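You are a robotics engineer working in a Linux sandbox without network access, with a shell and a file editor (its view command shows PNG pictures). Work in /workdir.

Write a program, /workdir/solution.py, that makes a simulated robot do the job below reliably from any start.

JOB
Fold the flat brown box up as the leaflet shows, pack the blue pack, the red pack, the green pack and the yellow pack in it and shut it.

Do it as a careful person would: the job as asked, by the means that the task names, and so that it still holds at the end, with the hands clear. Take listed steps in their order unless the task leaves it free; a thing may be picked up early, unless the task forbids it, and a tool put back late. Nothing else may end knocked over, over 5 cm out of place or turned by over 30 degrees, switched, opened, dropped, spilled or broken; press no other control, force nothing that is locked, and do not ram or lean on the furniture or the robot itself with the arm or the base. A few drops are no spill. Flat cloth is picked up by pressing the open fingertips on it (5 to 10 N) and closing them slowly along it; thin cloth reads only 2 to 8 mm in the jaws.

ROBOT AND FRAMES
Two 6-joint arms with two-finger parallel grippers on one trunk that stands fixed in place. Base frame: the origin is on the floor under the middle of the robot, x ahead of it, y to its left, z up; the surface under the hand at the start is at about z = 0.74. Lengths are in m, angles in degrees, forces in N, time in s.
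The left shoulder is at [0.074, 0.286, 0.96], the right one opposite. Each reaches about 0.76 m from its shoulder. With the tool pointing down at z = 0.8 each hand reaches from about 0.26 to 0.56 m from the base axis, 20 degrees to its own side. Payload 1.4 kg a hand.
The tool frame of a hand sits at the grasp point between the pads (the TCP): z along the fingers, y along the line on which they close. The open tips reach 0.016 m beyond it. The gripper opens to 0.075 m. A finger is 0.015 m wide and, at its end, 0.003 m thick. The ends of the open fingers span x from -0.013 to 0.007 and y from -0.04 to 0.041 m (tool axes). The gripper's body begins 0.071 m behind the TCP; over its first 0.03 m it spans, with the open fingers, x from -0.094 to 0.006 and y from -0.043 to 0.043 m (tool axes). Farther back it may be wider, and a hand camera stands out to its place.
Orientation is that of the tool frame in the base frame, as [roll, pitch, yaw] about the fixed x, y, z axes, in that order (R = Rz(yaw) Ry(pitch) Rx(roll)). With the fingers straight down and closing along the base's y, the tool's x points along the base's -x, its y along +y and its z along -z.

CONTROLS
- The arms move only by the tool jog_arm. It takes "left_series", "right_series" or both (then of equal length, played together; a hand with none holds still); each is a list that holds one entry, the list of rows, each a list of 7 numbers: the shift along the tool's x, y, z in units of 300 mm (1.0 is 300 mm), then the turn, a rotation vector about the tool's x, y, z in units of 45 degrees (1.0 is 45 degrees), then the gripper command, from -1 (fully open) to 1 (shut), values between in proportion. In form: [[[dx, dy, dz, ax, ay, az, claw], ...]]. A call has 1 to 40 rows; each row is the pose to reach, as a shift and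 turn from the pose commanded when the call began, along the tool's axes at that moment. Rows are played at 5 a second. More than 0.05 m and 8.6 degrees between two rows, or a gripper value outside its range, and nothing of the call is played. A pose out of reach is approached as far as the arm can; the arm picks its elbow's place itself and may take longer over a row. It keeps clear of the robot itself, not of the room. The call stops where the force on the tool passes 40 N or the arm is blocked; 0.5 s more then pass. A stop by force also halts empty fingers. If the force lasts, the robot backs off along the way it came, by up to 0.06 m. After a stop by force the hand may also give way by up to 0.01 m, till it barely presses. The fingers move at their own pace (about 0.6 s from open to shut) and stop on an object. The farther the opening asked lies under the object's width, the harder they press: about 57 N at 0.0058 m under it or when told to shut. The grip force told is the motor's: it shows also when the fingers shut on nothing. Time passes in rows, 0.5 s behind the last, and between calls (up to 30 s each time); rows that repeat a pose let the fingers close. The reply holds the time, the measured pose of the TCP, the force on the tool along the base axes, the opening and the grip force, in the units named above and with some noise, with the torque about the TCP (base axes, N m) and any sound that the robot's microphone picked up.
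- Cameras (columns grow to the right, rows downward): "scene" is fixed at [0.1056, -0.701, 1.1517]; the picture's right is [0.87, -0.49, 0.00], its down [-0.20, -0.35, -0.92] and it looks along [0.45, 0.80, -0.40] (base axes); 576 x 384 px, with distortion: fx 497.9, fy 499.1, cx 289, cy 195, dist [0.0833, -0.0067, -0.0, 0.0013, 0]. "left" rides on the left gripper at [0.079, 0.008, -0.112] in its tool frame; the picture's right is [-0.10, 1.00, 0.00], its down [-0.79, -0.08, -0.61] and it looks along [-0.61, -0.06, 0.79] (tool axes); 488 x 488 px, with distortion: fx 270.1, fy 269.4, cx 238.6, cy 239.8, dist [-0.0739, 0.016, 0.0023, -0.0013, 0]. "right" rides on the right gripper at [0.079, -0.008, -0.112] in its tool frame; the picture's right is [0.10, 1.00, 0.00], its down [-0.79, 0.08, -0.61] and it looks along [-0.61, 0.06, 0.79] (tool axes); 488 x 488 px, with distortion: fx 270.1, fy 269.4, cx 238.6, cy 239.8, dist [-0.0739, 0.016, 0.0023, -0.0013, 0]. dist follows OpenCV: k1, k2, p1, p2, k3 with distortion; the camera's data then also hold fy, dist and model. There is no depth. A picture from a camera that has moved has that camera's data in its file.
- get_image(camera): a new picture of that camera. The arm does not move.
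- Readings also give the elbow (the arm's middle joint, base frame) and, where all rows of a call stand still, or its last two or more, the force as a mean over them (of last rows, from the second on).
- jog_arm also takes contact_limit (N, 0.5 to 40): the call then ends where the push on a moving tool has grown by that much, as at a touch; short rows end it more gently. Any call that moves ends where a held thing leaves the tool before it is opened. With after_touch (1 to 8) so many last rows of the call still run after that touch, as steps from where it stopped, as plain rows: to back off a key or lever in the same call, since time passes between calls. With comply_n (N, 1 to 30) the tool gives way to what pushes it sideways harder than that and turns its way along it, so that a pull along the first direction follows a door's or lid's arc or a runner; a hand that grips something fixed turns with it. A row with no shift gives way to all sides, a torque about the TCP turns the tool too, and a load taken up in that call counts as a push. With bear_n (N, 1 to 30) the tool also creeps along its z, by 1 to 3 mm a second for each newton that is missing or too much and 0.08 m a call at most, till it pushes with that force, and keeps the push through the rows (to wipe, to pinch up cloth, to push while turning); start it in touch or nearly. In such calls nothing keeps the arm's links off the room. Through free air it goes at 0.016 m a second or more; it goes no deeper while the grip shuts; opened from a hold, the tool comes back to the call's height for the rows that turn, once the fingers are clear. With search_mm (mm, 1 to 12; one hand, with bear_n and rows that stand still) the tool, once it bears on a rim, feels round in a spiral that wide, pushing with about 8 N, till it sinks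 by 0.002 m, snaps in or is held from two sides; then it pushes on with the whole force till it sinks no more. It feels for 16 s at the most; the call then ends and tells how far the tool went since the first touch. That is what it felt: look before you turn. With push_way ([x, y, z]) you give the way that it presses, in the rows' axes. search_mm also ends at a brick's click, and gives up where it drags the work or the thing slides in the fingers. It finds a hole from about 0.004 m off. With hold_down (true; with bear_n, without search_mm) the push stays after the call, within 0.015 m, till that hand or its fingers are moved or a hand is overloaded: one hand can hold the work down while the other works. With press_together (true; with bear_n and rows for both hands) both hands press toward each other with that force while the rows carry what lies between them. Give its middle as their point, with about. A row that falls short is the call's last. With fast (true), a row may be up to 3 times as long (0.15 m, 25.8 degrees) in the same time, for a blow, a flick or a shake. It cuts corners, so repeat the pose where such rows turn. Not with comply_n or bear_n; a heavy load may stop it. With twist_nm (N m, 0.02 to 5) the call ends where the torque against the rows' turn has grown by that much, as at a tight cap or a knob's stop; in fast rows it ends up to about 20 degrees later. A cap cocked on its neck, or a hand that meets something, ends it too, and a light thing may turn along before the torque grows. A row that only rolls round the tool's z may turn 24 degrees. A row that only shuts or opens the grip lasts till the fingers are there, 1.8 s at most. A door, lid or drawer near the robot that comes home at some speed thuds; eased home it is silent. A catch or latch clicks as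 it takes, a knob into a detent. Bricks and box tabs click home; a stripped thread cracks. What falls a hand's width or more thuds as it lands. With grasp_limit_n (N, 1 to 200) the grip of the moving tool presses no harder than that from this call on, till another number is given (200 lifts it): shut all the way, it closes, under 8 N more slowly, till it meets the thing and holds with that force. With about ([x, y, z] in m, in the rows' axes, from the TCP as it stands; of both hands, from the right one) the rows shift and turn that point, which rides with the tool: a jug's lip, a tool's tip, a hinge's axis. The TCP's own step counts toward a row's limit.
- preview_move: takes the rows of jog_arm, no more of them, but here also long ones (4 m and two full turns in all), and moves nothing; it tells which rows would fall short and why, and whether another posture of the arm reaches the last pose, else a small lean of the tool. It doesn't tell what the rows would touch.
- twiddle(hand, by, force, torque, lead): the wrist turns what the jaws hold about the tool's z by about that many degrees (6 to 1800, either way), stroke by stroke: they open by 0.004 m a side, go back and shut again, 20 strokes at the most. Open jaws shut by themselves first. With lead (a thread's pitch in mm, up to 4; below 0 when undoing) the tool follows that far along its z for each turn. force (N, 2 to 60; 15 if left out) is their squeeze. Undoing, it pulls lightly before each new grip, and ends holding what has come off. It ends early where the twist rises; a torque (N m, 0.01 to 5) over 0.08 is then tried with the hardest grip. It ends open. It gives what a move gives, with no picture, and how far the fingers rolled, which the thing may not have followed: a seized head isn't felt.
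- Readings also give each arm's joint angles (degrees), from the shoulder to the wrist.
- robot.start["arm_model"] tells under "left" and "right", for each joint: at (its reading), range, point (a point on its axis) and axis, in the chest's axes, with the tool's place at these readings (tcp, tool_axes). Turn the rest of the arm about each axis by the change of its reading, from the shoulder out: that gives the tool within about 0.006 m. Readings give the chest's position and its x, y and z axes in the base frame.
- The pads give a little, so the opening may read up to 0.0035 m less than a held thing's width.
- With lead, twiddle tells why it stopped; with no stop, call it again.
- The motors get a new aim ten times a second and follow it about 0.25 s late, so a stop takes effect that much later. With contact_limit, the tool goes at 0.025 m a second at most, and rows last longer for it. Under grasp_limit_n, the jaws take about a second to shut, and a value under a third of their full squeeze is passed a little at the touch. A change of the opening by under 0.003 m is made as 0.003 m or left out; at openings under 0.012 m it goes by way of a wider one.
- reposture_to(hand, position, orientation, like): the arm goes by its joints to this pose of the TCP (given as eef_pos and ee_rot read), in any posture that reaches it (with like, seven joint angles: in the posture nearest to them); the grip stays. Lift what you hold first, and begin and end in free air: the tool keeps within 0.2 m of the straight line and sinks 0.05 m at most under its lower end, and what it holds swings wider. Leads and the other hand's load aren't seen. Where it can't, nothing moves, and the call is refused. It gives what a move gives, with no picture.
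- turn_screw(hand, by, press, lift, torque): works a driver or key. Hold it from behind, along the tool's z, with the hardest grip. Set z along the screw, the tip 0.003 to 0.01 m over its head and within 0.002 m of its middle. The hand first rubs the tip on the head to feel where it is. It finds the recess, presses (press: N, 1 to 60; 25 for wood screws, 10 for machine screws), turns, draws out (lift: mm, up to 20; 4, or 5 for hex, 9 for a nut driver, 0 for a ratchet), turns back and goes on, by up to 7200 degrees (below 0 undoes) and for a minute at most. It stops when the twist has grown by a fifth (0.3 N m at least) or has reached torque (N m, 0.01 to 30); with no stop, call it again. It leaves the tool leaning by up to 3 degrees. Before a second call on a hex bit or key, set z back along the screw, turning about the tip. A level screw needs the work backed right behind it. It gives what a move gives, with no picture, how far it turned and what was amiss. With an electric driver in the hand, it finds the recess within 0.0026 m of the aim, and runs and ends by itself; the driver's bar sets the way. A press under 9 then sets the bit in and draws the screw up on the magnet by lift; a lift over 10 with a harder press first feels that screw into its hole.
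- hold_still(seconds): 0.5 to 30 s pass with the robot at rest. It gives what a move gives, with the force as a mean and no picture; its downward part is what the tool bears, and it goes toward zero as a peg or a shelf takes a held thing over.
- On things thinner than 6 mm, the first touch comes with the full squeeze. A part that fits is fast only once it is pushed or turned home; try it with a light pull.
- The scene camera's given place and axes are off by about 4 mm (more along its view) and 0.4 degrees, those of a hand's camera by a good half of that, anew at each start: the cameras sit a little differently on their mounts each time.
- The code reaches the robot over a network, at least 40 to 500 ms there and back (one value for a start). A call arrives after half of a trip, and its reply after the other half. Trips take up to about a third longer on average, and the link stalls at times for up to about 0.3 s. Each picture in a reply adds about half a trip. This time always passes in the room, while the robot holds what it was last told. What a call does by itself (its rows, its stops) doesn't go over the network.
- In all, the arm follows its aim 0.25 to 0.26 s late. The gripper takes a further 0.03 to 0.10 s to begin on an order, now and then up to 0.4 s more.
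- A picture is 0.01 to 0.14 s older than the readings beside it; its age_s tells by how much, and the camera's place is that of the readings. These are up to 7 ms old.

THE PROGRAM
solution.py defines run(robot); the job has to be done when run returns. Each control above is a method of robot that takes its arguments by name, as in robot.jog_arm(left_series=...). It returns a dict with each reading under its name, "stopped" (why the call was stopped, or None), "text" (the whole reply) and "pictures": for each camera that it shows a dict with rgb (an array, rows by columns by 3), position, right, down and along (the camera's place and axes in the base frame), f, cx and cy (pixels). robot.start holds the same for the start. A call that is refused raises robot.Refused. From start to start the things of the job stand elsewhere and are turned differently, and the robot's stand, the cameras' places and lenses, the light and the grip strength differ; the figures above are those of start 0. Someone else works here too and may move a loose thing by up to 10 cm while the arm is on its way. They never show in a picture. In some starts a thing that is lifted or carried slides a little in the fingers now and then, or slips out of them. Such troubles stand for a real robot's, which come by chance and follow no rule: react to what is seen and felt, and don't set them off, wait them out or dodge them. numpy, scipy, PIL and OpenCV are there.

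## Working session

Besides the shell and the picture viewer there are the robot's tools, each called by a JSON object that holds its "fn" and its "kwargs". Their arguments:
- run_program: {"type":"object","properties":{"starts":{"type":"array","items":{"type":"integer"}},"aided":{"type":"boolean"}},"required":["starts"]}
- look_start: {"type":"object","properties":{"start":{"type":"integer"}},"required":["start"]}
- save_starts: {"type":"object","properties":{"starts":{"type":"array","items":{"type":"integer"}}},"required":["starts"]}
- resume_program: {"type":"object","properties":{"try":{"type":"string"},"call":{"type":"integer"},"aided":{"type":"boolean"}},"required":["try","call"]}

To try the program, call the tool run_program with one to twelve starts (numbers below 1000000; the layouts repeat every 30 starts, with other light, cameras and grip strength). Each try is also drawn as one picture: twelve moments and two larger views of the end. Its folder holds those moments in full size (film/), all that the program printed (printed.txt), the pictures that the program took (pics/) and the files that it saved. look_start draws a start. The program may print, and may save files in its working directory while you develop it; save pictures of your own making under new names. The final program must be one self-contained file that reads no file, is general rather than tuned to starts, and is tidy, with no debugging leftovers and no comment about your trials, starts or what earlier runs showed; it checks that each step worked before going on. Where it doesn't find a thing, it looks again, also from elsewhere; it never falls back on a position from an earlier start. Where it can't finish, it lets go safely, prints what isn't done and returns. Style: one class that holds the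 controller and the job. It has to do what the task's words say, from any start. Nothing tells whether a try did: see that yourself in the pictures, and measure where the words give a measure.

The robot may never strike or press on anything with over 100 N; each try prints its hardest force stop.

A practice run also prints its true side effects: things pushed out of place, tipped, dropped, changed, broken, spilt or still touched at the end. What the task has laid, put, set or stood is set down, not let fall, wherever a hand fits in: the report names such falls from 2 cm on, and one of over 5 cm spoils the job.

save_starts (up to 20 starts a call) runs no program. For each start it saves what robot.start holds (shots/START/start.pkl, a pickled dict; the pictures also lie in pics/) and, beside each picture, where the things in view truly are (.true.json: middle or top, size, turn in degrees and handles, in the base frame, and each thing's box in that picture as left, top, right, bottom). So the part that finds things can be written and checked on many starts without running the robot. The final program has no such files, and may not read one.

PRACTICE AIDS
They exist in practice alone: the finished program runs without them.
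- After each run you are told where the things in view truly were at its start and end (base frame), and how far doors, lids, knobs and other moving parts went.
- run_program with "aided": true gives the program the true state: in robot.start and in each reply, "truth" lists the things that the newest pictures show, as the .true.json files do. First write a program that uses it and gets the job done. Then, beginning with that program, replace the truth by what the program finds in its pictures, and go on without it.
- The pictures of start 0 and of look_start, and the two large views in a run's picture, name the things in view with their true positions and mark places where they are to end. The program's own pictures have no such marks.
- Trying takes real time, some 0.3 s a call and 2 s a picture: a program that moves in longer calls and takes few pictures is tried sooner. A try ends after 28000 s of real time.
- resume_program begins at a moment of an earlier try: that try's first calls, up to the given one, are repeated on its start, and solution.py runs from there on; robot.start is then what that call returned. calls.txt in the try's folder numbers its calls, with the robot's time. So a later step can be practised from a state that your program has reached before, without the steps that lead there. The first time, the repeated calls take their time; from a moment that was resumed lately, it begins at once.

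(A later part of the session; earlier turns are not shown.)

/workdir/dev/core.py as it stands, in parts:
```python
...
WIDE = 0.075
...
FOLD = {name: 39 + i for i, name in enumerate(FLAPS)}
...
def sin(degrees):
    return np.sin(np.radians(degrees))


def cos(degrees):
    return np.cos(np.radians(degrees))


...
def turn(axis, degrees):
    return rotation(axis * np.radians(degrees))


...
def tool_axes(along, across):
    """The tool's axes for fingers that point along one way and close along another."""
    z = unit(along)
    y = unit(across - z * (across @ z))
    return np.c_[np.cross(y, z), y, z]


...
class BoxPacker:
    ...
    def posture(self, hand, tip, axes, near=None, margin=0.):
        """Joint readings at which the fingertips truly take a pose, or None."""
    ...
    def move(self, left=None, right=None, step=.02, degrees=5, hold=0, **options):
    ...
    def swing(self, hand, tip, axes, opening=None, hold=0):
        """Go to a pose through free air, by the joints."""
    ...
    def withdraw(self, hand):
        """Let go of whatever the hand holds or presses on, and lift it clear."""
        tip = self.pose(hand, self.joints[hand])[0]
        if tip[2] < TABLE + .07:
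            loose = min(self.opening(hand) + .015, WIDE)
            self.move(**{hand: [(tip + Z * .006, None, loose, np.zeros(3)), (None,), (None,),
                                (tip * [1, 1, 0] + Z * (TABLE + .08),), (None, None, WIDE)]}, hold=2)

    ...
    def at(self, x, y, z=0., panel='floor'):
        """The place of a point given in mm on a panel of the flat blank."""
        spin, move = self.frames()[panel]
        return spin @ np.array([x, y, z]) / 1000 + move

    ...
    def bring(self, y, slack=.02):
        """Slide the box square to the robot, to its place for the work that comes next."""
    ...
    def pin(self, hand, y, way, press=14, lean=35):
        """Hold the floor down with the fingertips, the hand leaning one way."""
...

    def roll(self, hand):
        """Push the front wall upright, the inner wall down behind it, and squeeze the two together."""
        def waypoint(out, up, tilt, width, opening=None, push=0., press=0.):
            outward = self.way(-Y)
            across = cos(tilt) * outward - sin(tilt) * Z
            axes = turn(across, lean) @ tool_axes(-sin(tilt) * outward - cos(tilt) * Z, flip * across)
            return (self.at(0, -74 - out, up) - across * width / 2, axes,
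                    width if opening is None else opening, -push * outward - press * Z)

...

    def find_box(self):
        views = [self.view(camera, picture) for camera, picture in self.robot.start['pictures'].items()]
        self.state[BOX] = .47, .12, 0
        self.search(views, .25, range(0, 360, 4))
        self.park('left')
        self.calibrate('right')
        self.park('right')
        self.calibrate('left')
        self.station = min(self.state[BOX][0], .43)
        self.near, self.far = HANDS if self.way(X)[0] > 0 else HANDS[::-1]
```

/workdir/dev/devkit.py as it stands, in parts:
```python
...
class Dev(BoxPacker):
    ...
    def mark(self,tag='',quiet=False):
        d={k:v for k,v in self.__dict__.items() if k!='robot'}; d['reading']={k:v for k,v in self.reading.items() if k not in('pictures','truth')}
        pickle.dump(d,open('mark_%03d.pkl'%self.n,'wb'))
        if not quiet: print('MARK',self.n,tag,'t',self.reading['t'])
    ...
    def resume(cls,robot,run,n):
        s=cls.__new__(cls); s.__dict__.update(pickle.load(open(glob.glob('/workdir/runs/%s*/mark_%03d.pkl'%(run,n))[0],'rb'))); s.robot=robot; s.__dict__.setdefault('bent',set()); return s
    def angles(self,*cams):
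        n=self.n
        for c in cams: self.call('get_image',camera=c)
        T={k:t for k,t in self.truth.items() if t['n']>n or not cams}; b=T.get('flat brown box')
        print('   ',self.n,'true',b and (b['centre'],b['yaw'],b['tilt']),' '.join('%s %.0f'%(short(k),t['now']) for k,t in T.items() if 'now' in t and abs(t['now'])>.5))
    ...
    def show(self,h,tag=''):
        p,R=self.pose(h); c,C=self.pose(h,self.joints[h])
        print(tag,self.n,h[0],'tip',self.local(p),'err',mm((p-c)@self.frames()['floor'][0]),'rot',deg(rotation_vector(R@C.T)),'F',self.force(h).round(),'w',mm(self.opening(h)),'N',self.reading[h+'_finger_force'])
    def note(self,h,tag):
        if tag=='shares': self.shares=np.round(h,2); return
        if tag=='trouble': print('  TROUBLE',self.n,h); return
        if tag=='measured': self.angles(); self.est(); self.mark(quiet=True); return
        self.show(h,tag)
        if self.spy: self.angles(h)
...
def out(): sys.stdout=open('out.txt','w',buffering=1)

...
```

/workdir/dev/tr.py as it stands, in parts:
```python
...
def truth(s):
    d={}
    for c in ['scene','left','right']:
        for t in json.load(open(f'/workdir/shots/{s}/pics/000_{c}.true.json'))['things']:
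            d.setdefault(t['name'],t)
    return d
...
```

```bash
cd /workdir; sed -n 310,646p dev/core.py
```

```text
                           np.linalg.norm(rotation_vector(a[1].T @ b[1])) / .138)
            parts = int(np.ceil(size / (2.5 if options.get('fast') else 1)))
            if ends[-1] + parts > 40:
                break
            ends.append(ends[-1] + parts)
            for hand, (joints, opening) in order.items():
                start, axes = origin[hand]
                for between in np.linspace(self.sent[hand], joints, parts + 1)[1:]:
                    place, tool = self.grasp_point(hand, between)
                    rows[hand].append(np.r_[(place - start) @ axes / .3, rotation_vector(axes.T @ tool) / (np.pi / 4),
                                            np.clip(1 - 2 * opening / WIDE, -1, 1)].tolist())
                self.sent[hand] = joints
        reply = self.call('jog_arm', **{hand + '_series': [rows[hand]] for hand in rows}, **options)
        row = re.search(r'in row (\d+)', reply['stopped'] or '')
        return max(1, np.searchsorted(ends, int(row[1])) - 1) if row else len(ends) - 1, reply

    def grasp_point(self, hand, joints):
        tip, axes, _, _ = self.chain(hand, joints)
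        return tip - TIP * axes[:, 2], axes

    def swing(self, hand, tip, axes, opening=None, hold=0):
        """Go to a pose through free air, by the joints."""
        goal, start = self.reach(hand, tip, axes), self.joints[hand]
        count = int(np.abs((goal - start) * [1.5, 1.5, 1.5, 1, 1, .5]).max() / .12) + 1
        opening = self.aim[hand][0] if opening is None else opening
        parts = np.arange(1, count + 1) / count
        self.play({hand: [(start + (goal - start) * part, opening, np.zeros(6)) for part in parts]},
                  hold, fast=True)

    def withdraw(self, hand):
        """Let go of whatever the hand holds or presses on, and lift it clear."""
        tip = self.pose(hand, self.joints[hand])[0]
        if tip[2] < TABLE + .07:
            loose = min(self.opening(hand) + .015, WIDE)
            self.move(**{hand: [(tip + Z * .006, None, loose, np.zeros(3)), (None,), (None,),
                                (tip * [1, 1, 0] + Z * (TABLE + .08),), (None, None, WIDE)]}, hold=2)

    def attempt(self, action, hand, *arguments):
        """Do an action; where it is cut short, get the hand clear. Tells whether it ran to its end."""
        try:
            action(hand, *arguments)
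            return True
        except Trouble as trouble:
            self.note(trouble, 'trouble')
            self.withdraw(hand)
            return False

    # ---------------------------------------------------------------- the box as a model

    def frames(self, state=None):
        """For each panel, the turn and shift that take it from the flat blank to where it is."""
        state = self.state if state is None else state
        x, y, yaw = state[BOX]
        frames = {'floor': (rotation(Z * yaw), np.array([x, y, TABLE]))}
        for name in FLAPS:
            parent, way, crease, _ = PANELS[name]
            pivot = way * crease / 1000 + Z * CARD / 2
            fold = rotation(np.cross(way, Z) * state[FOLD[name]])
            spin, move = frames[parent]
            frames[name] = (spin @ fold, spin @ (pivot - fold @ pivot) + move)
        return frames

    def at(self, x, y, z=0., panel='floor'):
        """The place of a point given in mm on a panel of the flat blank."""
        spin, move = self.frames()[panel]
        return spin @ np.array([x, y, z]) / 1000 + move

    def way(self, direction):
        return rotation(Z * self.state[BOX][2]) @ direction

    def fold(self, name):
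        """A flap's angle in degrees; the inner wall's takes in the narrow wall top's."""
        return np.degrees(self.state[FOLD[name]] + (self.state[FOLD['wall top']] if name == 'inner wall' else 0))

    # ---------------------------------------------------------------- seeing

    def view(self, camera, picture=None):
        """Take a picture and sort its pixels into card, dark things and the rest."""
        view = dict(picture or self.call('get_image', camera=camera)['pictures'][camera], camera=camera)
        if camera != 'scene':
            view['joints'] = self.read_joints(camera)
            view['play'] = PLAY * self.lag[camera] / LAG
        raw = view['rgb'].astype('f4')
        smooth = cv2.GaussianBlur(raw, (0, 0), 1)
        warmth = (smooth[..., 0] - smooth[..., 2]) / (smooth[..., 0] + smooth[..., 2] + 10)
        bright = smooth.max(2)
        grey = (np.ptp(smooth, axis=2) < .2 * bright) & (bright > np.percentile(bright, 55))
        balance = np.median(smooth[grey], 0) if grey.sum() > 500 else np.ones(3)
        view['colour'] = smooth * (balance.mean() / balance).astype('f4')
        red, green, blue = view['colour'].transpose(2, 0, 1)
        warmth = (red - blue) / (red + blue + 15)
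        hue = (red - green) / np.maximum(red - blue, 1)
        card = (warmth > .11) & (warmth < .55) & (hue > .25) & (hue < .75)
        level = np.percentile(red[card], 70) if card.sum() > 200 else 150
        dark = ((bright < .36 * level) & (warmth < .2)).astype('u1')
        dark = cv2.morphologyEx(dark, cv2.MORPH_OPEN, np.ones((5, 5), 'u1'))
        card &= dark == 0
        ratio = np.median(raw[card, 2] / np.maximum(raw[card, 0], 1)) if card.any() else .6
        view['bright'] = cv2.GaussianBlur(raw.mean(2), (0, 0), .7)
        view['card'], view['dark'] = card.astype('f4'), cv2.dilate(dark, np.ones((5, 5), 'u1')).astype('f4')
        view['greyness'] = cv2.GaussianBlur(raw[..., 2] - ratio * raw[..., 0], (0, 0), .7) / (level * (1 - ratio))
        return view

    def eye(self, view, state=None):
        """The true place and axes of the camera that took a picture."""
        state = self.state if state is None else state
        camera, place = view['camera'], np.array(view['position'])
        axes = Rotation.from_matrix(np.c_[view['right'], view['down'], view['along']]).as_matrix()
        if camera != 'scene':
            read = self.chain(camera, view['joints'])
            true = self.chain(camera, view['joints'] - view['play'] + state[OFFSET[camera]])
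            spin = true[1] @ read[1].T
            place, axes = true[0] + spin @ (place - read[0]) + state[SHIFT[camera]], spin @ axes
        mount = state[MOUNT[camera]]
        return place + axes @ mount[:3], axes @ rotation(mount[3:])

    def outline(self, view, eye, frames):
        """The box's shape in a picture, as a mask."""
        mask = np.zeros(view['card'].shape, 'u1')
        for name, points, _ in RIMS:
            spin, move = frames[name]
            for side in (-CARD / 2, CARD / 2):
                pixels = project(view, eye, (points + Z * side) @ spin.T + move)
                cv2.fillPoly(mask, [np.round(pixels * 8).astype('i4')], 1, shift=3)
        return mask

    def edges(self, view, eye, state):
        """Points of the box's outline in a picture.

        Gives their pixels, the outward normal at each, and how far each moves along it
        for a shift and turn of the camera and for a change of the box's own state.
        """
        frames = self.frames(state)
        names = np.concatenate([[name] * len(points) for name, points, _ in RIMS])
        points = np.vstack([points @ frames[name][0].T + frames[name][1] for name, points, _ in RIMS])
        outward = np.vstack([normals @ frames[name][0].T for name, _, normals in RIMS])
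        up = np.vstack([np.tile(frames[name][0][:, 2], (len(normals), 1)) for name, _, normals in RIMS])
        pixels = project(view, eye, points)
        slope = np.stack([project(view, eye, points + axis * 1e-4) - pixels for axis in (X, Y, Z)], -1) * 1e4
        along = np.einsum('nij,nj->ni', slope, np.cross(up, outward))
        normal = unit(along[:, ::-1] * [1, -1] + 1e-9)
        gradient = np.einsum('ni,nij->nj', normal, slope)
        sign = np.sign((gradient * outward).sum(1))[:, None]
        normal, gradient = normal * sign, gradient * sign
        points = points + up * np.sign((gradient * up).sum(1))[:, None] * CARD / 2
        pixels = project(view, eye, points)
        mask = self.outline(view, eye, frames)
        keep = (points - eye[0]) @ eye[1][:, 2] > .04
        for reach in (2.5, 5):
            keep &= sample(mask, pixels + normal * reach, 1) == 0
        names, points, pixels, normal, gradient = (a[keep] for a in (names, points, pixels, normal, gradient))
        own = np.zeros((len(points), SIZE))
        own[:, BOX] = np.c_[gradient[:, :2], np.cross(points - frames['floor'][1], gradient)[:, 2]]
        for name in FLAPS:
            moved, flap = names == name, name
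            while flap != 'floor':
                parent, way, crease, _ = PANELS[flap]
                spin, move = frames[flap]
                pivot = spin @ (way * crease / 1000 + Z * CARD / 2) + move
                own[moved, FOLD[flap]] = np.cross(points[moved] - pivot, gradient[moved]) @ spin @ np.cross(way, Z)
                flap = parent
        return pixels, normal, -np.c_[gradient, np.cross(points - eye[0], gradient)], own

    def twists(self, view):
        """How the camera of a picture shifts and turns with each part of the state."""
        place, axes = self.eye(view)
        twists = np.zeros((6, SIZE))
        for part in (MOUNT, OFFSET, SHIFT):
            for i in range(SIZE)[part.get(view['camera'], slice(0))]:
                other = self.eye(view, self.state + np.eye(SIZE)[i] * 1e-5)
                twists[:, i] = np.r_[other[0] - place, rotation_vector(other[1] @ axes.T)] * 1e5
        return twists

    def seek_edge(self, view, pixels, normal, reach):
        """How far along their normals the card's edge lies from these pixels, and where it was found."""
        offsets = np.arange(-reach - 1, reach + 1.1, .5)
        line = pixels[:, None] + offsets[:, None] * normal[:, None]
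        level = sample(view['greyness'], line, np.nan)
        rise = np.nan_to_num(level[:, 2:] - level[:, :-2])
        line, offsets = line[:, 1:-1], offsets[1:-1]
        valid = sample(view['card'], line - 3 * normal[:, None]) * (1 - sample(view['dark'], line, 1))
        score = rise * valid / (1 + (offsets / reach) ** 2)
        rows, best = np.arange(len(pixels)), score[:, 1:-1].argmax(1) + 1
        a, b, c = (rise[rows, best + i] for i in (-1, 0, 1))
        miss = offsets[best] + np.clip(.25 * (a - c) / np.minimum(a - 2 * b + c, -1e-6), -.5, .5)
        return miss, score[rows, best] > .05

    def fit(self, views, known, start):
        """Refine the state by the box's outline in pictures.

        The state's covariance is given, and each picture's camera is allowed a small error of its
        own. Gives the share of the outline that agrees in each, the new state and its covariance.
        """
        size = SIZE + 6 * len(views)
        doubt = np.diag(np.r_[np.zeros(SIZE), np.tile([.0007] * 3 + [.003] * 3, len(views))] ** 2)
        doubt[:SIZE, :SIZE] = known
        prior = np.pad(self.state, (0, size - SIZE))
        state = np.pad(start, (0, size - SIZE))
        twists = [np.c_[self.twists(view), np.eye(6, size - SIZE, 6 * i)] for i, view in enumerate(views)]
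        for wide in (30, 20, 13, 8, 5, 3, 3):
            parts = []
            for i, view in enumerate(views):
                reach = max(3, wide * .4) if view['camera'] == 'scene' else wide
                (place, axes), own_error = self.eye(view, state), state[SIZE + 6 * i:]
                pixels, normal, by_camera, own = self.edges(
                    view, (place + own_error[:3], rotation(own_error[3:6]) @ axes), state)
                noise = np.hypot(.7, .0007 * np.linalg.norm(by_camera[:, :3], axis=1)) * max(1, reach / 5)
                parts.append((by_camera @ twists[i] + np.pad(own, ((0, 0), (0, size - SIZE))),
                              *self.seek_edge(view, pixels, normal, reach), noise,
                              np.full(len(own), .4 + reach / 5), sample(view['dark'], pixels, 1) < .5,
                              np.full(len(own), i)))
            slopes, miss, found, noise, slack, visible, source = map(np.concatenate, zip(*parts))
            step = np.zeros(size)
            for _ in range(4):
                weighted = slopes.T * found / noise ** 2 / (1 + ((miss - slopes @ step) / slack) ** 2)
                after = np.linalg.solve(np.eye(size) + doubt @ weighted @ slopes, doubt)
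                step = prior - state + after @ weighted @ (miss + slopes @ (state - prior))
            state = state + step
        agreed = found & (np.abs(miss - slopes @ step) < 1.3)
        shares = [agreed[source == i].sum() / max(visible[source == i].sum(), 40) for i in range(len(views))]
        return shares, state[:SIZE], (after + after.T)[:SIZE, :SIZE] / 2

    def overlap(self, view, state):
        """How well the box's shape covers the card in a picture."""
        mask = self.outline(view, self.eye(view, state), self.frames(state))
        return (mask * (view['card'] - .5) * (1 - view['dark'])).sum()

    def flutes(self, view, state, name):
        """How plainly the dashes of the card's flutes show where a flap's upward cut edges would be."""
        spin, move = self.frames(state)[name]
        eye = self.eye(view, state)
        points, normals = rim_points(PANELS[name][3], .001)
        points, normals = points @ spin.T + move, normals @ spin.T
        pixels = project(view, eye, points)
        level = np.log(sample(view['bright'], pixels, np.nan) + 10)
        change = np.abs(level - np.roll(level, 2))
        facing = (normals[:, 2] > .3) & ((unit(eye[0] - points) * normals).sum(1) > .15)
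        return np.minimum(np.nan_to_num(change[facing]), .25).sum() / max(facing.sum(), 30)

    def measure(self, views, names=(), learn=False, span=(-10, 125)):
        """Find the box and the angles of the named flaps anew. Tells whether the pictures agree.

        With learn, they also correct what is known of the cameras and the arms.
        """
        spread = np.zeros(SIZE)
        spread[BOX] = .01, .01, .08
        for name in FLAPS:
            spread[FOLD[name]] = np.radians(10 if name in names and 'ear' not in name else 3 if name in self.bent else 0)
        known, before = np.diag(spread ** 2), self.state.copy()
        if learn:
            known[:BOX.start, :BOX.start] = self.doubt
        found = before
        for _ in range(2):
            for name in names:
                angles = np.radians(np.arange(*span, 2.5 if 'ear' in name else 5))
                trials = np.tile(found, (len(angles), 1))
                trials[:, FOLD[name]] = angles
                found = max(trials, key=lambda trial: sum(
                    self.flutes(view, trial, name) if 'ear' in name else self.overlap(view, trial)
                    for view in views))
                self.state[FOLD[name]] = found[FOLD[name]]
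            shares, found, after = self.fit(views, known, found)
        self.note(shares, 'shares')
        good = np.median([share for share, view in zip(shares, views) if view['camera'] != 'scene']) > .5
        self.state = found if good else before
        if good and learn:
            self.doubt = after[:BOX.start, :BOX.start]
        return good

    def search(self, views, radius, turns):
        """Look for the box within a radius of where it was, by its shape as cast on the table."""
        cell, half = .005, 90
        ticks = np.arange(-half - int(radius / cell), half + int(radius / cell) + 1) * cell
        centre = self.at(0, 0)
        ground = centre + np.stack([*np.meshgrid(ticks, ticks), np.zeros((len(ticks),) * 2)], -1)
        sights = []
        for view in views:
            eye = self.eye(view)
            seen = sample((view['card'] - .5) * (1 - view['dark']), project(view, eye, ground))
            sights.append((eye[0], (seen * ((ground - eye[0]) @ eye[1][:, 2] > .05)).astype('f4')))
        found = []
        for angle in turns:
            trial = self.state.copy()
            trial[BOX][2] += np.radians(angle)
            frames, score = self.frames(trial), 0
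            for place, seen in sights:
                shape = np.zeros((2 * half + 1,) * 2, 'f4')
                for name, points, _ in RIMS:
                    rays = points @ frames[name][0].T + frames[name][1] - place
                    cast = place + rays * (TABLE + CARD - place[2]) / np.minimum(rays[:, 2:], -.02) - centre
                    cv2.fillPoly(shape, [np.round(cast[:, :2] / cell + half).astype('i4')], 1)
                score = score + cv2.matchTemplate(seen, shape, cv2.TM_CCORR)
            _, best, _, corner = cv2.minMaxLoc(score)
            trial[BOX][:2] += (np.array(corner) - int(radius / cell)) * cell
            found.append((best, trial))
        self.state = max(found, key=lambda entry: entry[0])[1]

    def sight_fingertips(self, hand, views):
        """Correct a hand camera's mount by where the open fingertips show in its pictures."""
        def expected(state):
            tip, axes = self.pose(hand, views[0]['joints'] - views[0]['play'])
            tips = tip + np.array([[.006, -.0396, 0], [.006, .0396, 0]]) @ axes.T
            return project(views[0], self.eye(views[0], state), tips)

        grid, seen = np.mgrid[-24:24:.25, -24:24:.25][::-1].transpose(1, 2, 0), []
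        for view in views:
            image, tips = cv2.GaussianBlur(view['rgb'].astype('f4').max(2), (0, 0), .6), []
            for guess in expected(self.state):
                patch = sample(image, guess + grid)
                light, dark = np.median(patch[:30]), np.percentile(patch[-20:], 10)
                parts = cv2.connectedComponents((patch < (light + dark) / 2).astype('u1'))[1]
                finger = parts == np.bincount(parts[-1], minlength=2)[1:].argmax() + 1
                top = finger.any(1).argmax()
                if top > 0 and light > 2 * dark:
                    tips.append(guess + [grid[top:top + 12][finger[top:top + 12], 0].mean(), grid[top, 0, 1]])
            if len(tips) == 2:
                seen.append(tips)
        if len(seen) > 2:
            slopes = np.zeros((4, BOX.start))
            for i in range(SIZE)[MOUNT[hand]]:
                slopes[:, i] = (expected(self.state + np.eye(SIZE)[i] * 1e-5) - expected(self.state)).ravel() * 1e5
            gain = self.doubt @ slopes.T @ np.linalg.inv(slopes @ self.doubt @ slopes.T + .5 * np.eye(4))
            self.state[:BOX.start] += gain @ (np.median(seen, 0) - expected(self.state)).ravel()
            self.doubt -= gain @ slopes @ self.doubt

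    def look(self, hand, target, distance=.26, rolls=(0, 40, -40, 80, -80), tilts=(0, 12, 24, 36)):
        """Bring a hand's camera over a point and take a picture."""
        away = unit((target - self.arm[hand]['points'][0]) * [1, 1, 0])
        for tilt in tilts:
            for roll in rolls:
                axes = turn(np.cross(away, Z), tilt) @ turn(Z, roll) @ tool_axes(-Z, np.cross(Z, away))
                tip = target - axes @ (distance * np.array([-.36, 0, .93]) + [.079, 0, -.128])
                if tip[0] > .29 and self.posture(hand, tip, axes, margin=.06) is not None:
                    self.swing(hand, tip, axes, WIDE, hold=2)
                    return self.view(hand)
        raise Trouble('the %s hand cannot look at %s' % (hand, target.round(3)))
```

```bash
cd /workdir; ./o 041; ls start0 start0/pics; ls shots/14
```

```text
#### /workdir/runs/041_start14
pin 245 l tip [-0.5 40.5  1.6] err [-0.5  0.5 -1.4] rot [-0.1 -0.1  0.3] F [-3.  2. 15.] w 3.4 N 0.1
lean 20 -1
    247 true ([0.407, 0.194, 0.741], -1.0, 0) LBE 81 IW 82 WT 10 LFE 82 FW 45 LS 84 RFE 77 RS 80 RBE 78
    est [0.99] [0.4043 0.1924] -0.6 FW 48 WT 8 IW 91 LS 84 LFE 82 LBE 80 RS 80 RFE 78 RBE 78
down 248 r tip [  0.3 -89.1  44.4] err [0. 0. 0.] rot [0. 0. 0.] F [0. 1. 1.] w 75.0 N 0.0
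    249 true ([0.407, 0.194, 0.741], -1.0, 0) LBE 81 IW 82 WT 10 LFE 82 FW 45 LS 84 RS 80 RBE 78
upright 250 r tip [  1.4 -39.3  63.9] err [1.4 3.8 5.1] rot [ 1.1 -0.7  0.2] F [-2. -5.  0.] w 75.0 N 0.1
    251 true ([0.407, 0.194, 0.741], -1.0, 0) LBE 81 IW 82 WT 10 LFE 92 FW 91 LS 82 RS 80 RBE 78
roll 252 r tip [  0.5 -56.6  50.4] err [ 0.5  1.6 -0.6] rot [0.1 0.1 0.4] F [ 1. -1.  1.] w 40.1 N 1.1
    253 true ([0.407, 0.194, 0.741], -1.0, 0) LBE 81 IW 82 WT 10 LFE 89 FW 86 LS 81 RS 80 RBE 78
roll 254 r tip [  0.9 -59.3  33.3] err [ 0.9 -0.2 -8. ] rot [-0.4 -0.  -0. ] F [-1. -2.  4.] w 36.3 N 0.6
    255 true ([0.407, 0.194, 0.741], -1.0, 0) LBE 81 IW 105 WT 11 LFE 89 FW 87 LS 82 RS 82 RBE 78
roll 256 r tip [  0.3 -60.   23.4] err [ 0.3  0.1 -5. ] rot [0.7 0.3 0.3] F [-1. -3.  9.] w 31.2 N 2.5
    257 true ([0.407, 0.194, 0.741], -1.0, 0) LBE 81 IW 117 WT 18 LFE 90 FW 90 LS 84 RS 84 RBE 78
  call 258 stopped in row 4 (right hand): the held thing left the tool; the commanded pose is now the measured one ['stopped in row 4 (right hand): the held thing left the tool; the commanded pose is now the measured one']
roll 259 r tip [ -2.7 -61.    2.8] err [ -2.7   1.2 -14.6] rot [-0.   0.7  0.3] F [3. 2. 9.] w 27.4 N 1.8
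    260 true ([0.407, 0.194, 0.741], -1.0, 0) LBE 81 IW 125 WT 27 LFE 90 FW 90 LS 86 RS 86 RBE 78
  call 261 stopped in row 4 (right hand): the held thing left the tool; the commanded pose is now the measured one ['stopped in row 4 (right hand): the held thing left the tool; the commanded pose is now the measured one']
roll 262 r tip [ -2.5 -64.8   0.7] err [-2.5  0.7 -9.2] rot [0.7 0.7 0.4] F [-0. -5. 13.] w 18.2 N 40.9
    263 true ([0.407, 0.194, 0.742], 0.0, 0) LBE 81 IW 124 WT 42 LFE 90 FW 90 LS 87 RS 87 RBE 78
roll 264 r tip [ -2.6 -64.9   1.6] err [-2.6  3.6 -5.4] rot [2.1 2.  0.2] F [-2. -6. 15.] w 18.4 N 32.0
    265 true ([0.407, 0.194, 0.741], 0.0, 0) LBE 81 IW 123 WT 42 LFE 90 FW 90 LS 87 RS 87 RBE 78
squeezed 266 r tip [ -3.1 -69.    2.7] err [-3.1  1.5 -4.3] rot [1.1 1.3 0.6] F [1. 3. 7.] w 8.7 N 45.9
    267 true ([0.407, 0.194, 0.742], -1.0, 0) LBE 81 IW 122 WT 57 LFE 90 FW 91 LS 88 RS 88 RBE 78
    269 true ([0.398, 0.167, 0.753], 0.0, 8) LID 2 LBE 81 BW 5 IW 90 WT 23 LFE 84 FW 60 LS 84 RS 84 RBE 78
    271 true ([0.398, 0.171, 0.742], 0.0, 0) LBE 81 IW 89 WT 23 LFE 82 FW 52 LS 84 RFE 82 RS 83 RBE 78
MARK 271 rolled t 490.9
start0:
pics

start0/pics:
000_left.json
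000_left.png
000_right.json
000_right.png
000_scene.json
000_scene.png
pics
start.pkl
```

```bash
cd /workdir; ./o 040 | tail -75 | cut -c1-200
```

```text
    176 true ([0.399, 0.266, 0.741], 0.0, 0) LBE 81 LFE 82 LS 84 RFE 77 RBE 79
slid 177 l tip [-94.6  -0.4  21.9] err [0. 0. 0.] rot [0. 0. 0.] F [-0. -0. -1.] w 2.3 N 31.8
    178 true ([0.403, 0.263, 0.745], -1.0, 1) LBE 81 LFE 82 LS 88 RFE 77 RBE 79
    181 true ([0.403, 0.263, 0.742], -1.0, 0) LBE 81 LFE 82 LS 84 RFE 77 RS 72 RBE 79
    est [0.92 0.94] [0.3994 0.2641] -0.9 LS 85 LFE 83 LBE 81 RS 73 RFE 78 RBE 78
gripped 184 l tip [97.  -0.3 20.5] err [0. 0. 0.] rot [0. 0. 0.] F [-0. -0.  0.] w 10.4 N 0.2
    185 true ([0.395, 0.264, 0.741], -2.0, 0) LBE 81 LFE 82 RFE 77 RS 82 RBE 79
slid 186 l tip [95.4  0.5 21.6] err [0. 0. 0.] rot [0. 0. 0.] F [-2.  0.  0.] w 2.3 N 31.8
    187 true ([0.399, 0.263, 0.742], -1.0, 0) LBE 81 LFE 82 RFE 77 RS 89 RBE 79
    190 true ([0.399, 0.264, 0.742], -1.0, 0) LBE 81 LFE 82 LS 83 RFE 77 RS 82 RBE 79
    est [0.95 0.97] [0.3977 0.2636] -1.2 LS 84 LFE 83 LBE 81 RS 82 RFE 78 RBE 78
MARK 190 ears t 355.4
== IW
top 193 l tip [ -21.4 -128.2   16. ] err [ 0.6 -6.4 -3.2] rot [-1.8 -0.5 -0.1] F [-2. -5. 29.] w 52.4 N 9.6
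    194 true ([0.399, 0.263, 0.742], -1.0, 0) LBE 81 IW 45 WT 12 LFE 82 LS 83 RFE 77 RS 82 RBE 79
    197 true ([0.4, 0.264, 0.742], -1.0, 0) LBE 81 IW 19 WT 6 LFE 82 LS 83 RFE 77 RS 82 RBE 79
    est [0.72 0.92] [0.3966 0.2625] -1.1 WT 12 IW 5 LS 84 LFE 83 LBE 81 RS 84 RFE 78 RBE 78
top 199 l tip [ -20.6 -109.9    6.4] err [  1.4  11.8 -12.9] rot [ 2.9 -0.9  0.3] F [-1. -2. 28.] w 23.0 N 0.1
    200 true ([0.4, 0.262, 0.742], -1.0, 0) LBE 81 IW 107 WT 16 LFE 82 LS 83 RFE 77 RS 82 RBE 79
    203 true ([0.4, 0.262, 0.742], -1.0, 0) LBE 81 IW 55 WT 6 LFE 82 LS 83 RFE 77 RS 82 RBE 79
    est [0.78 0.99] [0.3964 0.2587] -1.1 WT 26 IW 64 LS 84 LFE 83 LBE 80 RS 84 RFE 78 RBE 77
closed 205 l tip [-22.4 -80.3   4.1] err [-0.4  3.5 -3.7] rot [ 1.  -0.2  0.2] F [-1. -3. 29.] w 23.0 N 0.2
    206 true ([0.4, 0.262, 0.742], -1.0, 0) LBE 81 IW 149 WT 15 LFE 82 LS 83 RFE 81 RS 81 RBE 79
flat 207 l tip [-22.  -79.5   2.4] err [ 0.   4.9 -3.8] rot [ 0.7 -0.1  0.1] F [-2. -3. 23.] w 22.4 N 0.0
    208 true ([0.4, 0.262, 0.742], -1.0, 0) LBE 81 IW 155 WT 15 LFE 82 LS 83 RFE 81 RS 81 RBE 79
flat 209 l tip [-21.6 -80.3   1. ] err [ 0.4  4.4 -3.6] rot [0.6 0.3 0. ] F [-2. -2. 26.] w 21.9 N 0.0
    210 true ([0.4, 0.262, 0.742], -1.0, 0) LBE 81 IW 155 WT 24 LFE 82 LS 83 RFE 77 RS 81 RBE 79
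flat 211 l tip [-22.1 -80.9   1.4] err [-0.1  3.9 -2.1] rot [-0.9  0.9 -0.1] F [-2. -0. 28.] w 23.9 N 1.7
    212 true ([0.4, 0.262, 0.742], -1.0, 0) LBE 81 IW 155 WT 25 LFE 82 LS 83 RFE 77 RS 81 RBE 79
    215 true ([0.399, 0.262, 0.742], -1.0, 0) LBE 81 IW 91 WT 10 LFE 82 LS 83 RFE 77 RS 76 RBE 79
    est [0.97 0.97] [0.3951 0.2597] -1.1 WT 42 IW 101 LS 85 LFE 83 LBE 80 RS 79 RFE 77 RBE 78
(array([ -22. , -122.5,    0. ]), (-1, 0), 36)
== FW
top 218 l tip [-16.8 -83.6  16.1] err [-1.8 -4.3 -3.1] rot [-0.9  0.3 -0.6] F [-3. -5. 29.] w 54.9 N 9.6
    219 true ([0.4, 0.262, 0.741], -1.0, 0) LBE 81 IW 94 WT 15 LFE 82 FW 46 LS 83 RFE 80 RS 76 RBE 79
    222 true ([0.4, 0.263, 0.742], -1.0, 0) LBE 81 IW 91 WT 10 LFE 82 FW 21 LS 83 RFE 77 RS 76 RBE 79
    est [0.86 0.9 ] [0.3964 0.262 ] -1.2 FW 1 WT 44 IW 107 LS 85 LFE 83 LBE 80 RS 78 RFE 77 RBE 78
top 224 l tip [-14.6 -79.4  12.5] err [ 0.4 -0.1 -6.7] rot [ 0.1 -0.3 -0.6] F [-2. -5. 27.] w 42.9 N 8.6
    225 true ([0.401, 0.267, 0.741], -1.0, 0) LBE 81 IW 84 WT 10 LFE 87 FW 76 LS 81 RFE 88 RS 76 RBE 78
    228 true ([0.401, 0.267, 0.742], -1.0, 0) LBE 81 IW 84 WT 10 LFE 82 FW 35 LS 81 RFE 77 RS 76 RBE 78
    est [0.98 0.99] [0.3969 0.2654] -1.0 FW 33 WT 38 IW 97 LS 83 LFE 83 LBE 80 RS 78 RFE 78 RBE 77
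top 230 l tip [-10.2 -67.9  11.2] err [ 4.8  3.1 -8. ] rot [ 2.8 -0.3 -0. ] F [-3. -5. 28.] w 43.3 N 0.1
    231 true ([0.401, 0.265, 0.741], -1.0, 0) LBE 81 IW 80 WT 12 LFE 101 FW 92 LS 80 RFE 99 RS 79 RBE 78
    234 true ([0.401, 0.265, 0.742], -1.0, 0) LBE 81 IW 80 WT 10 LFE 82 FW 46 LS 80 RFE 77 RS 79 RBE 78
    est [0.98 0.97] [0.3972 0.2631] -1.0 FW 46 WT 36 IW 92 LS 82 LFE 83 LBE 80 RS 79 RFE 78 RBE 77
(array([-15., -74.,   0.]), (-1, 0), 36)
gripped 237 l tip [-103.6    2.7   19.2] err [0. 0. 0.] rot [0. 0. 0.] F [0. 0. 0.] w 19.9 N 0.0
    238 true ([0.399, 0.268, 0.742], -2.0, 0) LBE 81 IW 82 WT 10 LFE 82 FW 46 LS 80 RFE 77 RBE 78
slid 239 l tip [-89.8 -74.1  19.1] err [0. 0. 0.] rot [0. 0. 0.] F [-1.  1.  1.] w 2.3 N 32.1
    240 true ([0.406, 0.195, 0.742], -1.0, 0) LBE 81 IW 82 WT 10 LFE 87 FW 46 LS 90 RFE 77 RS 79 RBE 78
    243 true ([0.406, 0.195, 0.742], -1.0, 0) LBE 81 IW 82 WT 10 LFE 82 FW 46 LS 84 RFE 77 RS 79 RBE 78
    est [0.77 0.94] [0.4021 0.1974] -0.2 FW 45 WT 35 IW 91 LS 90 LFE 82 LBE 80 RS 79 RFE 78 RBE 77
MARK 243 before roll t 454.1
pin 245 l tip [-0.1 41.4  1.4] err [-0.1  1.4 -1.6] rot [ 0.6 -0.3 -0. ] F [-4.  2. 17.] w 3.4 N 0.1
lean 20 -1
    247 true ([0.407, 0.194, 0.741], -1.0, 0) LBE 81 IW 82 WT 10 LFE 82 FW 45 LS 84 RFE 77 RS 80 RBE 78
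    est [0.99] [0.4029 0.191 ] -0.7 FW 46 WT 36 IW 93 LS 90 LFE 82 LBE 80 RS 80 RFE 78 RBE 78
down 248 r tip [ -0.2 -90.5  44.3] err [0. 0. 0.] rot [0. 0. 0.] F [-0.  0.  0.] w 75.0 N 0.1
    249 true ([0.407, 0.194, 0.741], -1.0, 0) LBE 81 IW 82 WT 10 LFE 82 FW 45 LS 84 RFE 77 RS 80 RBE 78
upright 250 r tip [  1.2 -37.9  64.3] err [1.2 5.1 5.5] rot [ 1.4 -0.7  0.4] F [-1. -5.  0.] w 75.0 N 0.2
    251 true ([0.407, 0.194, 0.741], -1.0, 0) LBE 81 IW 82 WT 10 LFE 91 FW 91 LS 82 RFE 92 RS 80 RBE 78
roll 252 r tip [ -0.2 -56.3  50.6] err [-0.2  4.5  1.1] rot [ 0.8 -0.2  0.7] F [ 1. -0. -0.] w 33.6 N 0.9
    253 true ([0.407, 0.194, 0.741], -1.0, 0) LBE 81 IW 82 WT 10 LFE 89 FW 88 LS 81 RFE 89 RS 80 RBE 78
roll 254 r tip [  1.5 -56.1  48.5] err [ 1.5  5.2 11.2] rot [ 1.3 -0.4  0.5] F [-3. -5.  2.] w 30.8 N 0.9
    255 true ([0.407, 0.194, 0.741], -1.0, 0) LBE 81 IW 82 WT 10 LFE 92 FW 91 LS 81 RFE 92 RS 80 RBE 78
roll 256 r tip [  2.2 -56.6  44.4] err [ 2.2  5.5 18.5] rot [ 1.9 -0.7  0.4] F [-3. -7.  5.] w 28.1 N 1.1
    257 true ([0.407, 0.195, 0.741], -1.0, 0) LBE 81 IW 94 WT 10 LFE 92 FW 91 LS 81 RFE 92 RS 80 RBE 78
roll 258 r tip [  2.4 -57.6  42.8] err [ 2.4  7.  27.3] rot [ 2.  -0.7  0.8] F [-4. -8.  7.] w 23.8 N 8.7
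    259 true ([0.407, 0.195, 0.741], -1.0, 0) LBE 81 IW 104 WT 11 LFE 91 FW 91 LS 81 RFE 91 RS 81 RBE 78
roll 260 r tip [  2.5 -60.8  43. ] err [ 2.5  7.7 31. ] rot [ 2.6 -0.6  0.4] F [-4. -8.  8.] w 19.2 N 37.1
    261 true ([0.407, 0.195, 0.741], -1.0, 0) LBE 81 IW 114 WT 12 LFE 91 FW 91 LS 83 RFE 91 RS 83 RBE 78
squeezed 262 r tip [  3.5 -65.1  42.3] err [0. 0. 0.] rot [0. 0. 0.] F [-1. -0.  8.] w 12.7 N 46.3
    263 true ([0.407, 0.195, 0.741], -1.0, 0) LBE 81 IW 123 WT 18 LFE 90 FW 90 LS 85 RFE 90 RS 85 RBE 78
    265 true ([0.407, 0.195, 0.741], -1.0, 0) LBE 81 IW 91 WT 10 LFE 82 FW 51 LS 84 RFE 81 RS 82 RBE 78
    267 true ([0.407, 0.195, 0.742], -1.0, 0) LBE 81 IW 91 WT 10 LFE 82 FW 51 LS 84 RFE 81 RS 82 RBE 78
```

```bash
cd /workdir; cat dev/tr.py; ls runs/040_start14/mark*; python3 - <<'E'
import sys; sys.path.insert(0,'dev')
from tr import *
import numpy as np
for s in range(30):
    T=truth(s)
    b=T['flat brown box'] if 'flat brown box' in T else None
    row='%2d box %s %4.0f |'%(s,np.round(b['centre'][:2],2),b['yaw'])
    for c in('blue','red','green','yellow'):
        t=T.get(c+' pack')
        row+=' %s'%c[0]+(' %.2f %5.2f %4.0f'%(*t['centre'][:2],t['yaw']) if t else ' none')
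    print(row)
print(T.keys())
E
```

```text
import json, numpy as np, pickle
def truth(s):
    d={}
    for c in ['scene','left','right']:
        for t in json.load(open(f'/workdir/shots/{s}/pics/000_{c}.true.json'))['things']:
            d.setdefault(t['name'],t)
    return d
def start(s): return pickle.load(open(f'/workdir/shots/{s}/start.pkl','rb'))
runs/040_start14/mark_158.pkl
runs/040_start14/mark_165.pkl
runs/040_start14/mark_172.pkl
runs/040_start14/mark_181.pkl
runs/040_start14/mark_190.pkl
runs/040_start14/mark_197.pkl
runs/040_start14/mark_203.pkl
runs/040_start14/mark_215.pkl
runs/040_start14/mark_222.pkl
runs/040_start14/mark_228.pkl
runs/040_start14/mark_234.pkl
runs/040_start14/mark_243.pkl
runs/040_start14/mark_247.pkl
 0 box [0.48 0.07]   33 | b 0.36 -0.26  114 r 0.49 -0.22 -149 g 0.66 -0.15   54 y 0.74 -0.15  -45
 1 box [0.41 0.14]  153 | b 0.30 -0.24 -100 r 0.54 -0.20  136 g 0.42 -0.20  -67 y 0.58  0.00 -115
 2 box [0.48 0.09]  -10 | b 0.39 -0.18 -106 r 0.36 -0.34  -83 g 0.60 -0.23 -100 y 0.59 -0.31 -106
 3 box [0.46 0.15]   -2 | b 0.45 -0.10  168 r 0.66 -0.18   59 g 0.38 -0.20  -75 y 0.55 -0.13 -102
 4 box [0.49 0.01]    0 | b 0.51 -0.31   86 r 0.62 -0.31  153 g 0.67 -0.18   29 y 0.38 -0.21 -117
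 5 box [0.48 0.14]   23 | b 0.40 -0.16 -110 r 0.48 -0.24 -108 g 0.58 -0.10   63 y 0.57 -0.16 -110
 6 box [0.38 0.16]  -12 | b 0.27 -0.10   66 r 0.39 -0.21  -58 g 0.49 -0.05   49 y 0.51 -0.16  -35
 7 box [0.5  0.14]   12 | b 0.46 -0.26 -102 r 0.35 -0.06  -95 g 0.48 -0.12 -158 y 0.36 -0.22  115
 8 box [0.43 0.18]   -7 | b 0.69 -0.06   73 r 0.50 -0.07   61 g 0.53 -0.18  -70 y 0.35 -0.22   70
 9 box [0.48 0.09]    9 | b 0.59 -0.18  123 r 0.44 -0.23  -90 g 0.59 -0.29  -20 y 0.75 -0.25   48
10 box [0.41 0.23]  -18 | b 0.49 -0.09   86 r 0.60  0.09  106 g 0.38 -0.13   65 y 0.59 -0.15 -103
11 box [0.5  0.16]  -13 | b 0.50 -0.14 -175 r 0.36 -0.15 -110 g 0.62 -0.15   86 y 0.57 -0.06  -12
12 box [0.43 0.06]   -6 | b 0.31 -0.26  132 r 0.57 -0.11   68 g 0.43 -0.22   37 y 0.59 -0.31  161
13 box [0.48 0.09]  -19 | b 0.37 -0.18   73 r 0.49 -0.18 -128 g 0.64 -0.15  -13 y 0.69 -0.08  136
14 box [0.4  0.09]   -2 | b 0.28 -0.30  -61 r 0.46 -0.22   81 g 0.32 -0.18  179 y 0.39 -0.18   22
15 box [0.42 0.19]   30 | b 0.53 -0.25  129 r 0.48 -0.13    3 g 0.48 -0.06   47 y 0.33 -0.03   82
16 box [0.44 0.14]   46 | b 0.53 -0.10 -129 r 0.36 -0.17  -55 g 0.48 -0.23   30 y 0.64 -0.25  -26
17 box [0.44 0.08]   10 | b 0.67 -0.13   75 r 0.44 -0.14 -161 g 0.53 -0.23  -23 y 0.30 -0.16   62
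18 box [0.53 0.17]   43 | b 0.48 -0.21  -79 r 0.64 -0.15 -145 g 0.42 -0.02 -106 y 0.53 -0.32  162
19 box [0.39 0.08]   19 | b 0.36 -0.34   23 r 0.34 -0.23   98 g 0.55 -0.21  -35 y 0.51 -0.09    0
20 box [0.46 0.17]  -16 | b 0.66 -0.07  -72 r 0.44 -0.05  -20 g 0.51 -0.13 -161 y 0.46 -0.20 -112
21 box [0.53 0.22]   21 | b 0.30 -0.05   72 r 0.38 -0.14    9 g 0.50 -0.01 -155 y 0.36  0.04   78
22 box [0.45 0.22]  -10 | b 0.42 -0.02 -114 r 0.45 -0.12   -6 g 0.55 -0.02 -137 y 0.62 -0.14  158
23 box [0.5  0.15] -172 | b 0.51 -0.23 -163 r 0.44 -0.33   69 g 0.68 -0.32  -90 y 0.62 -0.19   38
24 box [ 0.48 -0.01]    3 | b 0.46 -0.29  171 r 0.33 -0.28   31 g 0.48 -0.23   -2 y 0.57 -0.37   16
25 box [0.47 0.16]  -21 | b 0.36 -0.06 -115 r 0.36 -0.22  -84 g 0.45 -0.24 -105 y 0.59 -0.14  142
26 box [0.54 0.18]   30 | b 0.75 -0.10   84 r 0.41 -0.07  -83 g 0.60 -0.14  157 y 0.66 -0.03 -105
27 box [0.51 0.25]  -11 | b 0.43  0.04   -4 r 0.49 -0.21  166 g 0.58 -0.01  101 y 0.67 -0.05  -38
28 box [0.43 0.21]    3 | b 0.32 -0.19  106 r 0.44 -0.18 -152 g 0.30 -0.04 -111 y 0.60 -0.06 -155
29 box [0.45 0.06]  -30 | b 0.55 -0.32  -20 r 0.49 -0.21   27 g 0.62 -0.08 -121 y 0.61 -0.22   80
dict_keys(['flat brown box', 'blue pack', 'flat brown box inside', 'red pack', 'green pack', 'yellow pack', 'flat brown box left front ear', 'flat brown box left side', 'flat brown box front wall', 'flat brown box wall top', 'flat brown box inner wall', 'flat brown box left back ear', 'flat brown box right front ear', 'flat brown box back wall', 'flat brown box right side', 'flat brown box left lid wing'])
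```

```bash
cd /workdir; cp dev/core.py dev/core_041.py; python3 - <<'E'
import re
s=open('dev/core.py').read()
a=s.index("    def roll(self, hand):"); b=s.index("    def find_box(self):")
new='''    def roll(self, hand, place=0):
        """Lift the front wall by its far end, curl that over the ears and squeeze the two walls together."""
        def waypoint(out, up, tilt, width, push=0., press=0., opening=None):
            outward = self.way(-Y)
            across = cos(tilt) * outward - sin(tilt) * Z
            axes = turn(across, lean) @ tool_axes(-sin(tilt) * outward - cos(tilt) * Z, flip * across)
            force = -push * outward - press * Z
            return (self.at(place, -74 - out, up) + across * width / 2, axes, width if opening is None else opening,
                    np.r_[force, np.cross(-across * width / 2, force)])

        for lean, flip in [(lean * sign, flip) for lean in (0, 10, 20, 30, 38) for sign in (1, -1) for flip in (1, -1)]:
            if all(self.posture(hand, *waypoint(*way)[:2], margin=.1) is not None
                   for way in ((110, 5, 40, .003), (-14, 64, 40, .04), (-8, 22, 0, .01))):
                break
        print('lean', lean, flip)
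        self.swing(hand, *waypoint(110, 70, 40, .003)[:3], hold=2)
        self.move(**{hand: [waypoint(110, 20, 40, .003), waypoint(108, 6, 40, .003)]}, step=.012)
        self.note(hand, 'down')
        for way in ((84, 6, 40, .003, 1, -1), (72, 12, 40, .003, 2, -2), (58, 24, 40, .003, 2, -2), (42, 38, 40, .01, 2.5, -2),
                    (22, 52, 40, .03, 3, -1), (2, 62, 40, .04, 4, 0), (-14, 63, 40, .04, 6, 3), (-25, 56, 40, .04, 6, 6),
                    (-29, 47, 40, .04, 4, 8), (-29, 36, 25, .034, 3, 8), (-24, 27, 10, .026, 2, 7), (-15, 22, 3, .017, 2, 5)):
            self.move(**{hand: waypoint(*way)}, step=.006, degrees=3, hold=2, grasp_limit_n=50)
            self.note(hand, 'roll')
        self.move(**{hand: waypoint(-7.5, 20, 0, .009, 0, 5, 0)}, hold=7)
        self.note(hand, 'squeezed')
        self.move(**{hand: [waypoint(-7.5, 22, 0, .009, opening=.06)] * 4 + [waypoint(-7.5, 80, 0, .009, opening=WIDE)]})

'''
open('dev/core.py','w').write(s[:a]+new+s[b:])
E
cat > solution.py <<'E'
import sys; sys.path.insert(0,'/workdir/dev')
from devkit import *
def run(robot):
    out(); b=Dev.resume(robot,'040_start14',197); b.state[FOLD['wall top']]=np.radians(6); b.state[FOLD['inner wall']]=np.radians(19); b.bent.discard('wall top')
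    b.bring(.19); b.mark('brought')
    b.pin('left',40,b.way(Y),24); b.show('left','pin'); b.mark('pinned')
    b.roll('right'); b.angles('right')
    b.withdraw('left'); b.angles('left'); b.mark('rolled')
E
```

```text
(no output)
```

{"fn": "resume_program", "kwargs": {"try": "040_start14", "call": 197, "aided": true}}

```text
start 14: the program ran to its end; ended at 426 s after 45 calls; force stops 0; side effects: kit box inner is still touched; picture: runs/042_start14/film.png
truly, at the start (base frame, m): flat brown box middle [0.405, 0.094, 0.741], turned -2.0 degrees; blue pack middle [0.277, -0.298, 0.755], turned -61.0 degrees; flat brown box inside top [0.405, 0.095, 0.743], turned -2.0 degrees; red pack middle [0.456, -0.223, 0.754], turned 81.0 degrees; green pack middle [0.317, -0.181, 0.75], turned 179.0 degrees; yellow pack middle [0.385, -0.183, 0.749], turned 22.0 degrees; flat brown box left side middle [0.285, 0.097, 0.741], turned to 0.0 degrees (shut 90.0, open 0.0); flat brown box left front ear middle [0.282, -0.002, 0.741], turned to -0.0 degrees (shut 90.0, open 0.0); flat brown box left back ear middle [0.289, 0.194, 0.741], turned to 0.0 degrees (shut 90.0, open 0.0); flat brown box front wall middle [0.402, -0.003, 0.741], turned to -0.0 degrees (shut 90.0, open 0.0); flat brown box wall top middle [0.401, -0.029, 0.741], turned to -0.0 degrees (shut 90.0, open 0.0); flat brown box inner wall middle [0.4, -0.054, 0.741], turned to 0.0 degrees (shut 90.0, open 0.0); flat brown box back wall middle [0.408, 0.19, 0.741], turned to -0.0 degrees (shut 90.0, open 0.0); flat brown box left lid wing middle [0.302, 0.288, 0.741], turned to 0.0 degrees (shut 90.0, open 0.0); flat brown box right side middle [0.524, 0.09, 0.741], turned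 to 0.0 degrees (shut 90.0, open 0.0); flat brown box right front ear middle [0.52, -0.009, 0.741], turned to -0.0 degrees (shut 90.0, open 0.0)
truly, at the end (base frame, m): flat brown box middle [0.409, 0.197, 0.741], turned -1.0 degrees; blue pack middle [0.277, -0.298, 0.755], turned -61.0 degrees; flat brown box inside top [0.409, 0.199, 0.743], turned -1.0 degrees; red pack middle [0.456, -0.223, 0.754], turned 81.0 degrees; green pack middle [0.317, -0.181, 0.75], turned 179.0 degrees; yellow pack middle [0.385, -0.183, 0.749], turned 22.0 degrees; flat brown box inner wall middle [0.408, 0.138, 0.801], turned to 54.8 degrees (shut 90.0, open 0.0); flat brown box wall top middle [0.408, 0.117, 0.789], turned to 22.4 degrees (shut 90.0, open 0.0); flat brown box front wall middle [0.408, 0.119, 0.764], turned to 80.8 degrees (shut 90.0, open 0.0); flat brown box left front ear middle [0.337, 0.126, 0.767], turned to 88.0 degrees (shut 90.0, open 0.0); flat brown box right front ear middle [0.479, 0.124, 0.767], turned to 87.9 degrees (shut 90.0, open 0.0); flat brown box left side middle [0.31, 0.198, 0.764], turned to 83.6 degrees (shut 90.0, open 0.0); flat brown box right side middle [0.508, 0.196, 0.764], turned to 82.6 degrees (shut 90.0, open 0.0); flat brown box right back ear middle [0.484, 0.272, 0.767], turned to 78.9 degrees (shut 90.0, open 0.0); flat brown box left back ear middle [0.335, 0.273, 0.767], turned to 80.9 degrees (shut 90.0, open 0.0); flat brown box back wall middle [0.41, 0.294, 0.742], turned to 0.0 degrees (shut 90.0, open 0.0)
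truly, parts that move: flat brown box left side turns from 90 (shut) to 0 (open) degrees: 0 at the start, 0 to 88.9 on the way, 83.6 at the end; flat brown box left front ear turns from 90 (shut) to 0 (open) degrees: -0 at the start, -0 to 112.9 on the way, 88 at the end; flat brown box left back ear turns from 90 (shut) to 0 (open) degrees: 0 at the start, 0 to 81.2 on the way, 80.9 at the end; flat brown box front wall turns from 90 (shut) to 0 (open) degrees: -0 at the start, -0.1 to 93 on the way, 80.8 at the end; flat brown box wall top turns from 90 (shut) to 0 (open) degrees: -0 at the start, -0 to 34.2 on the way, 22.4 at the end; flat brown box inner wall turns from 90 (shut) to 0 (open) degrees: 0 at the start, 0 to 74.7 on the way, 54.8 at the end; flat brown box back wall turns from 90 (shut) to 0 (open) degrees: -0 at the start, -0.1 to 0.2 on the way, 0 at the end; flat brown box left lid wing turns from 90 (shut) to 0 (open) degrees: 0 at the start, 0 to 0.1 on the way, 0.1 at the end
```

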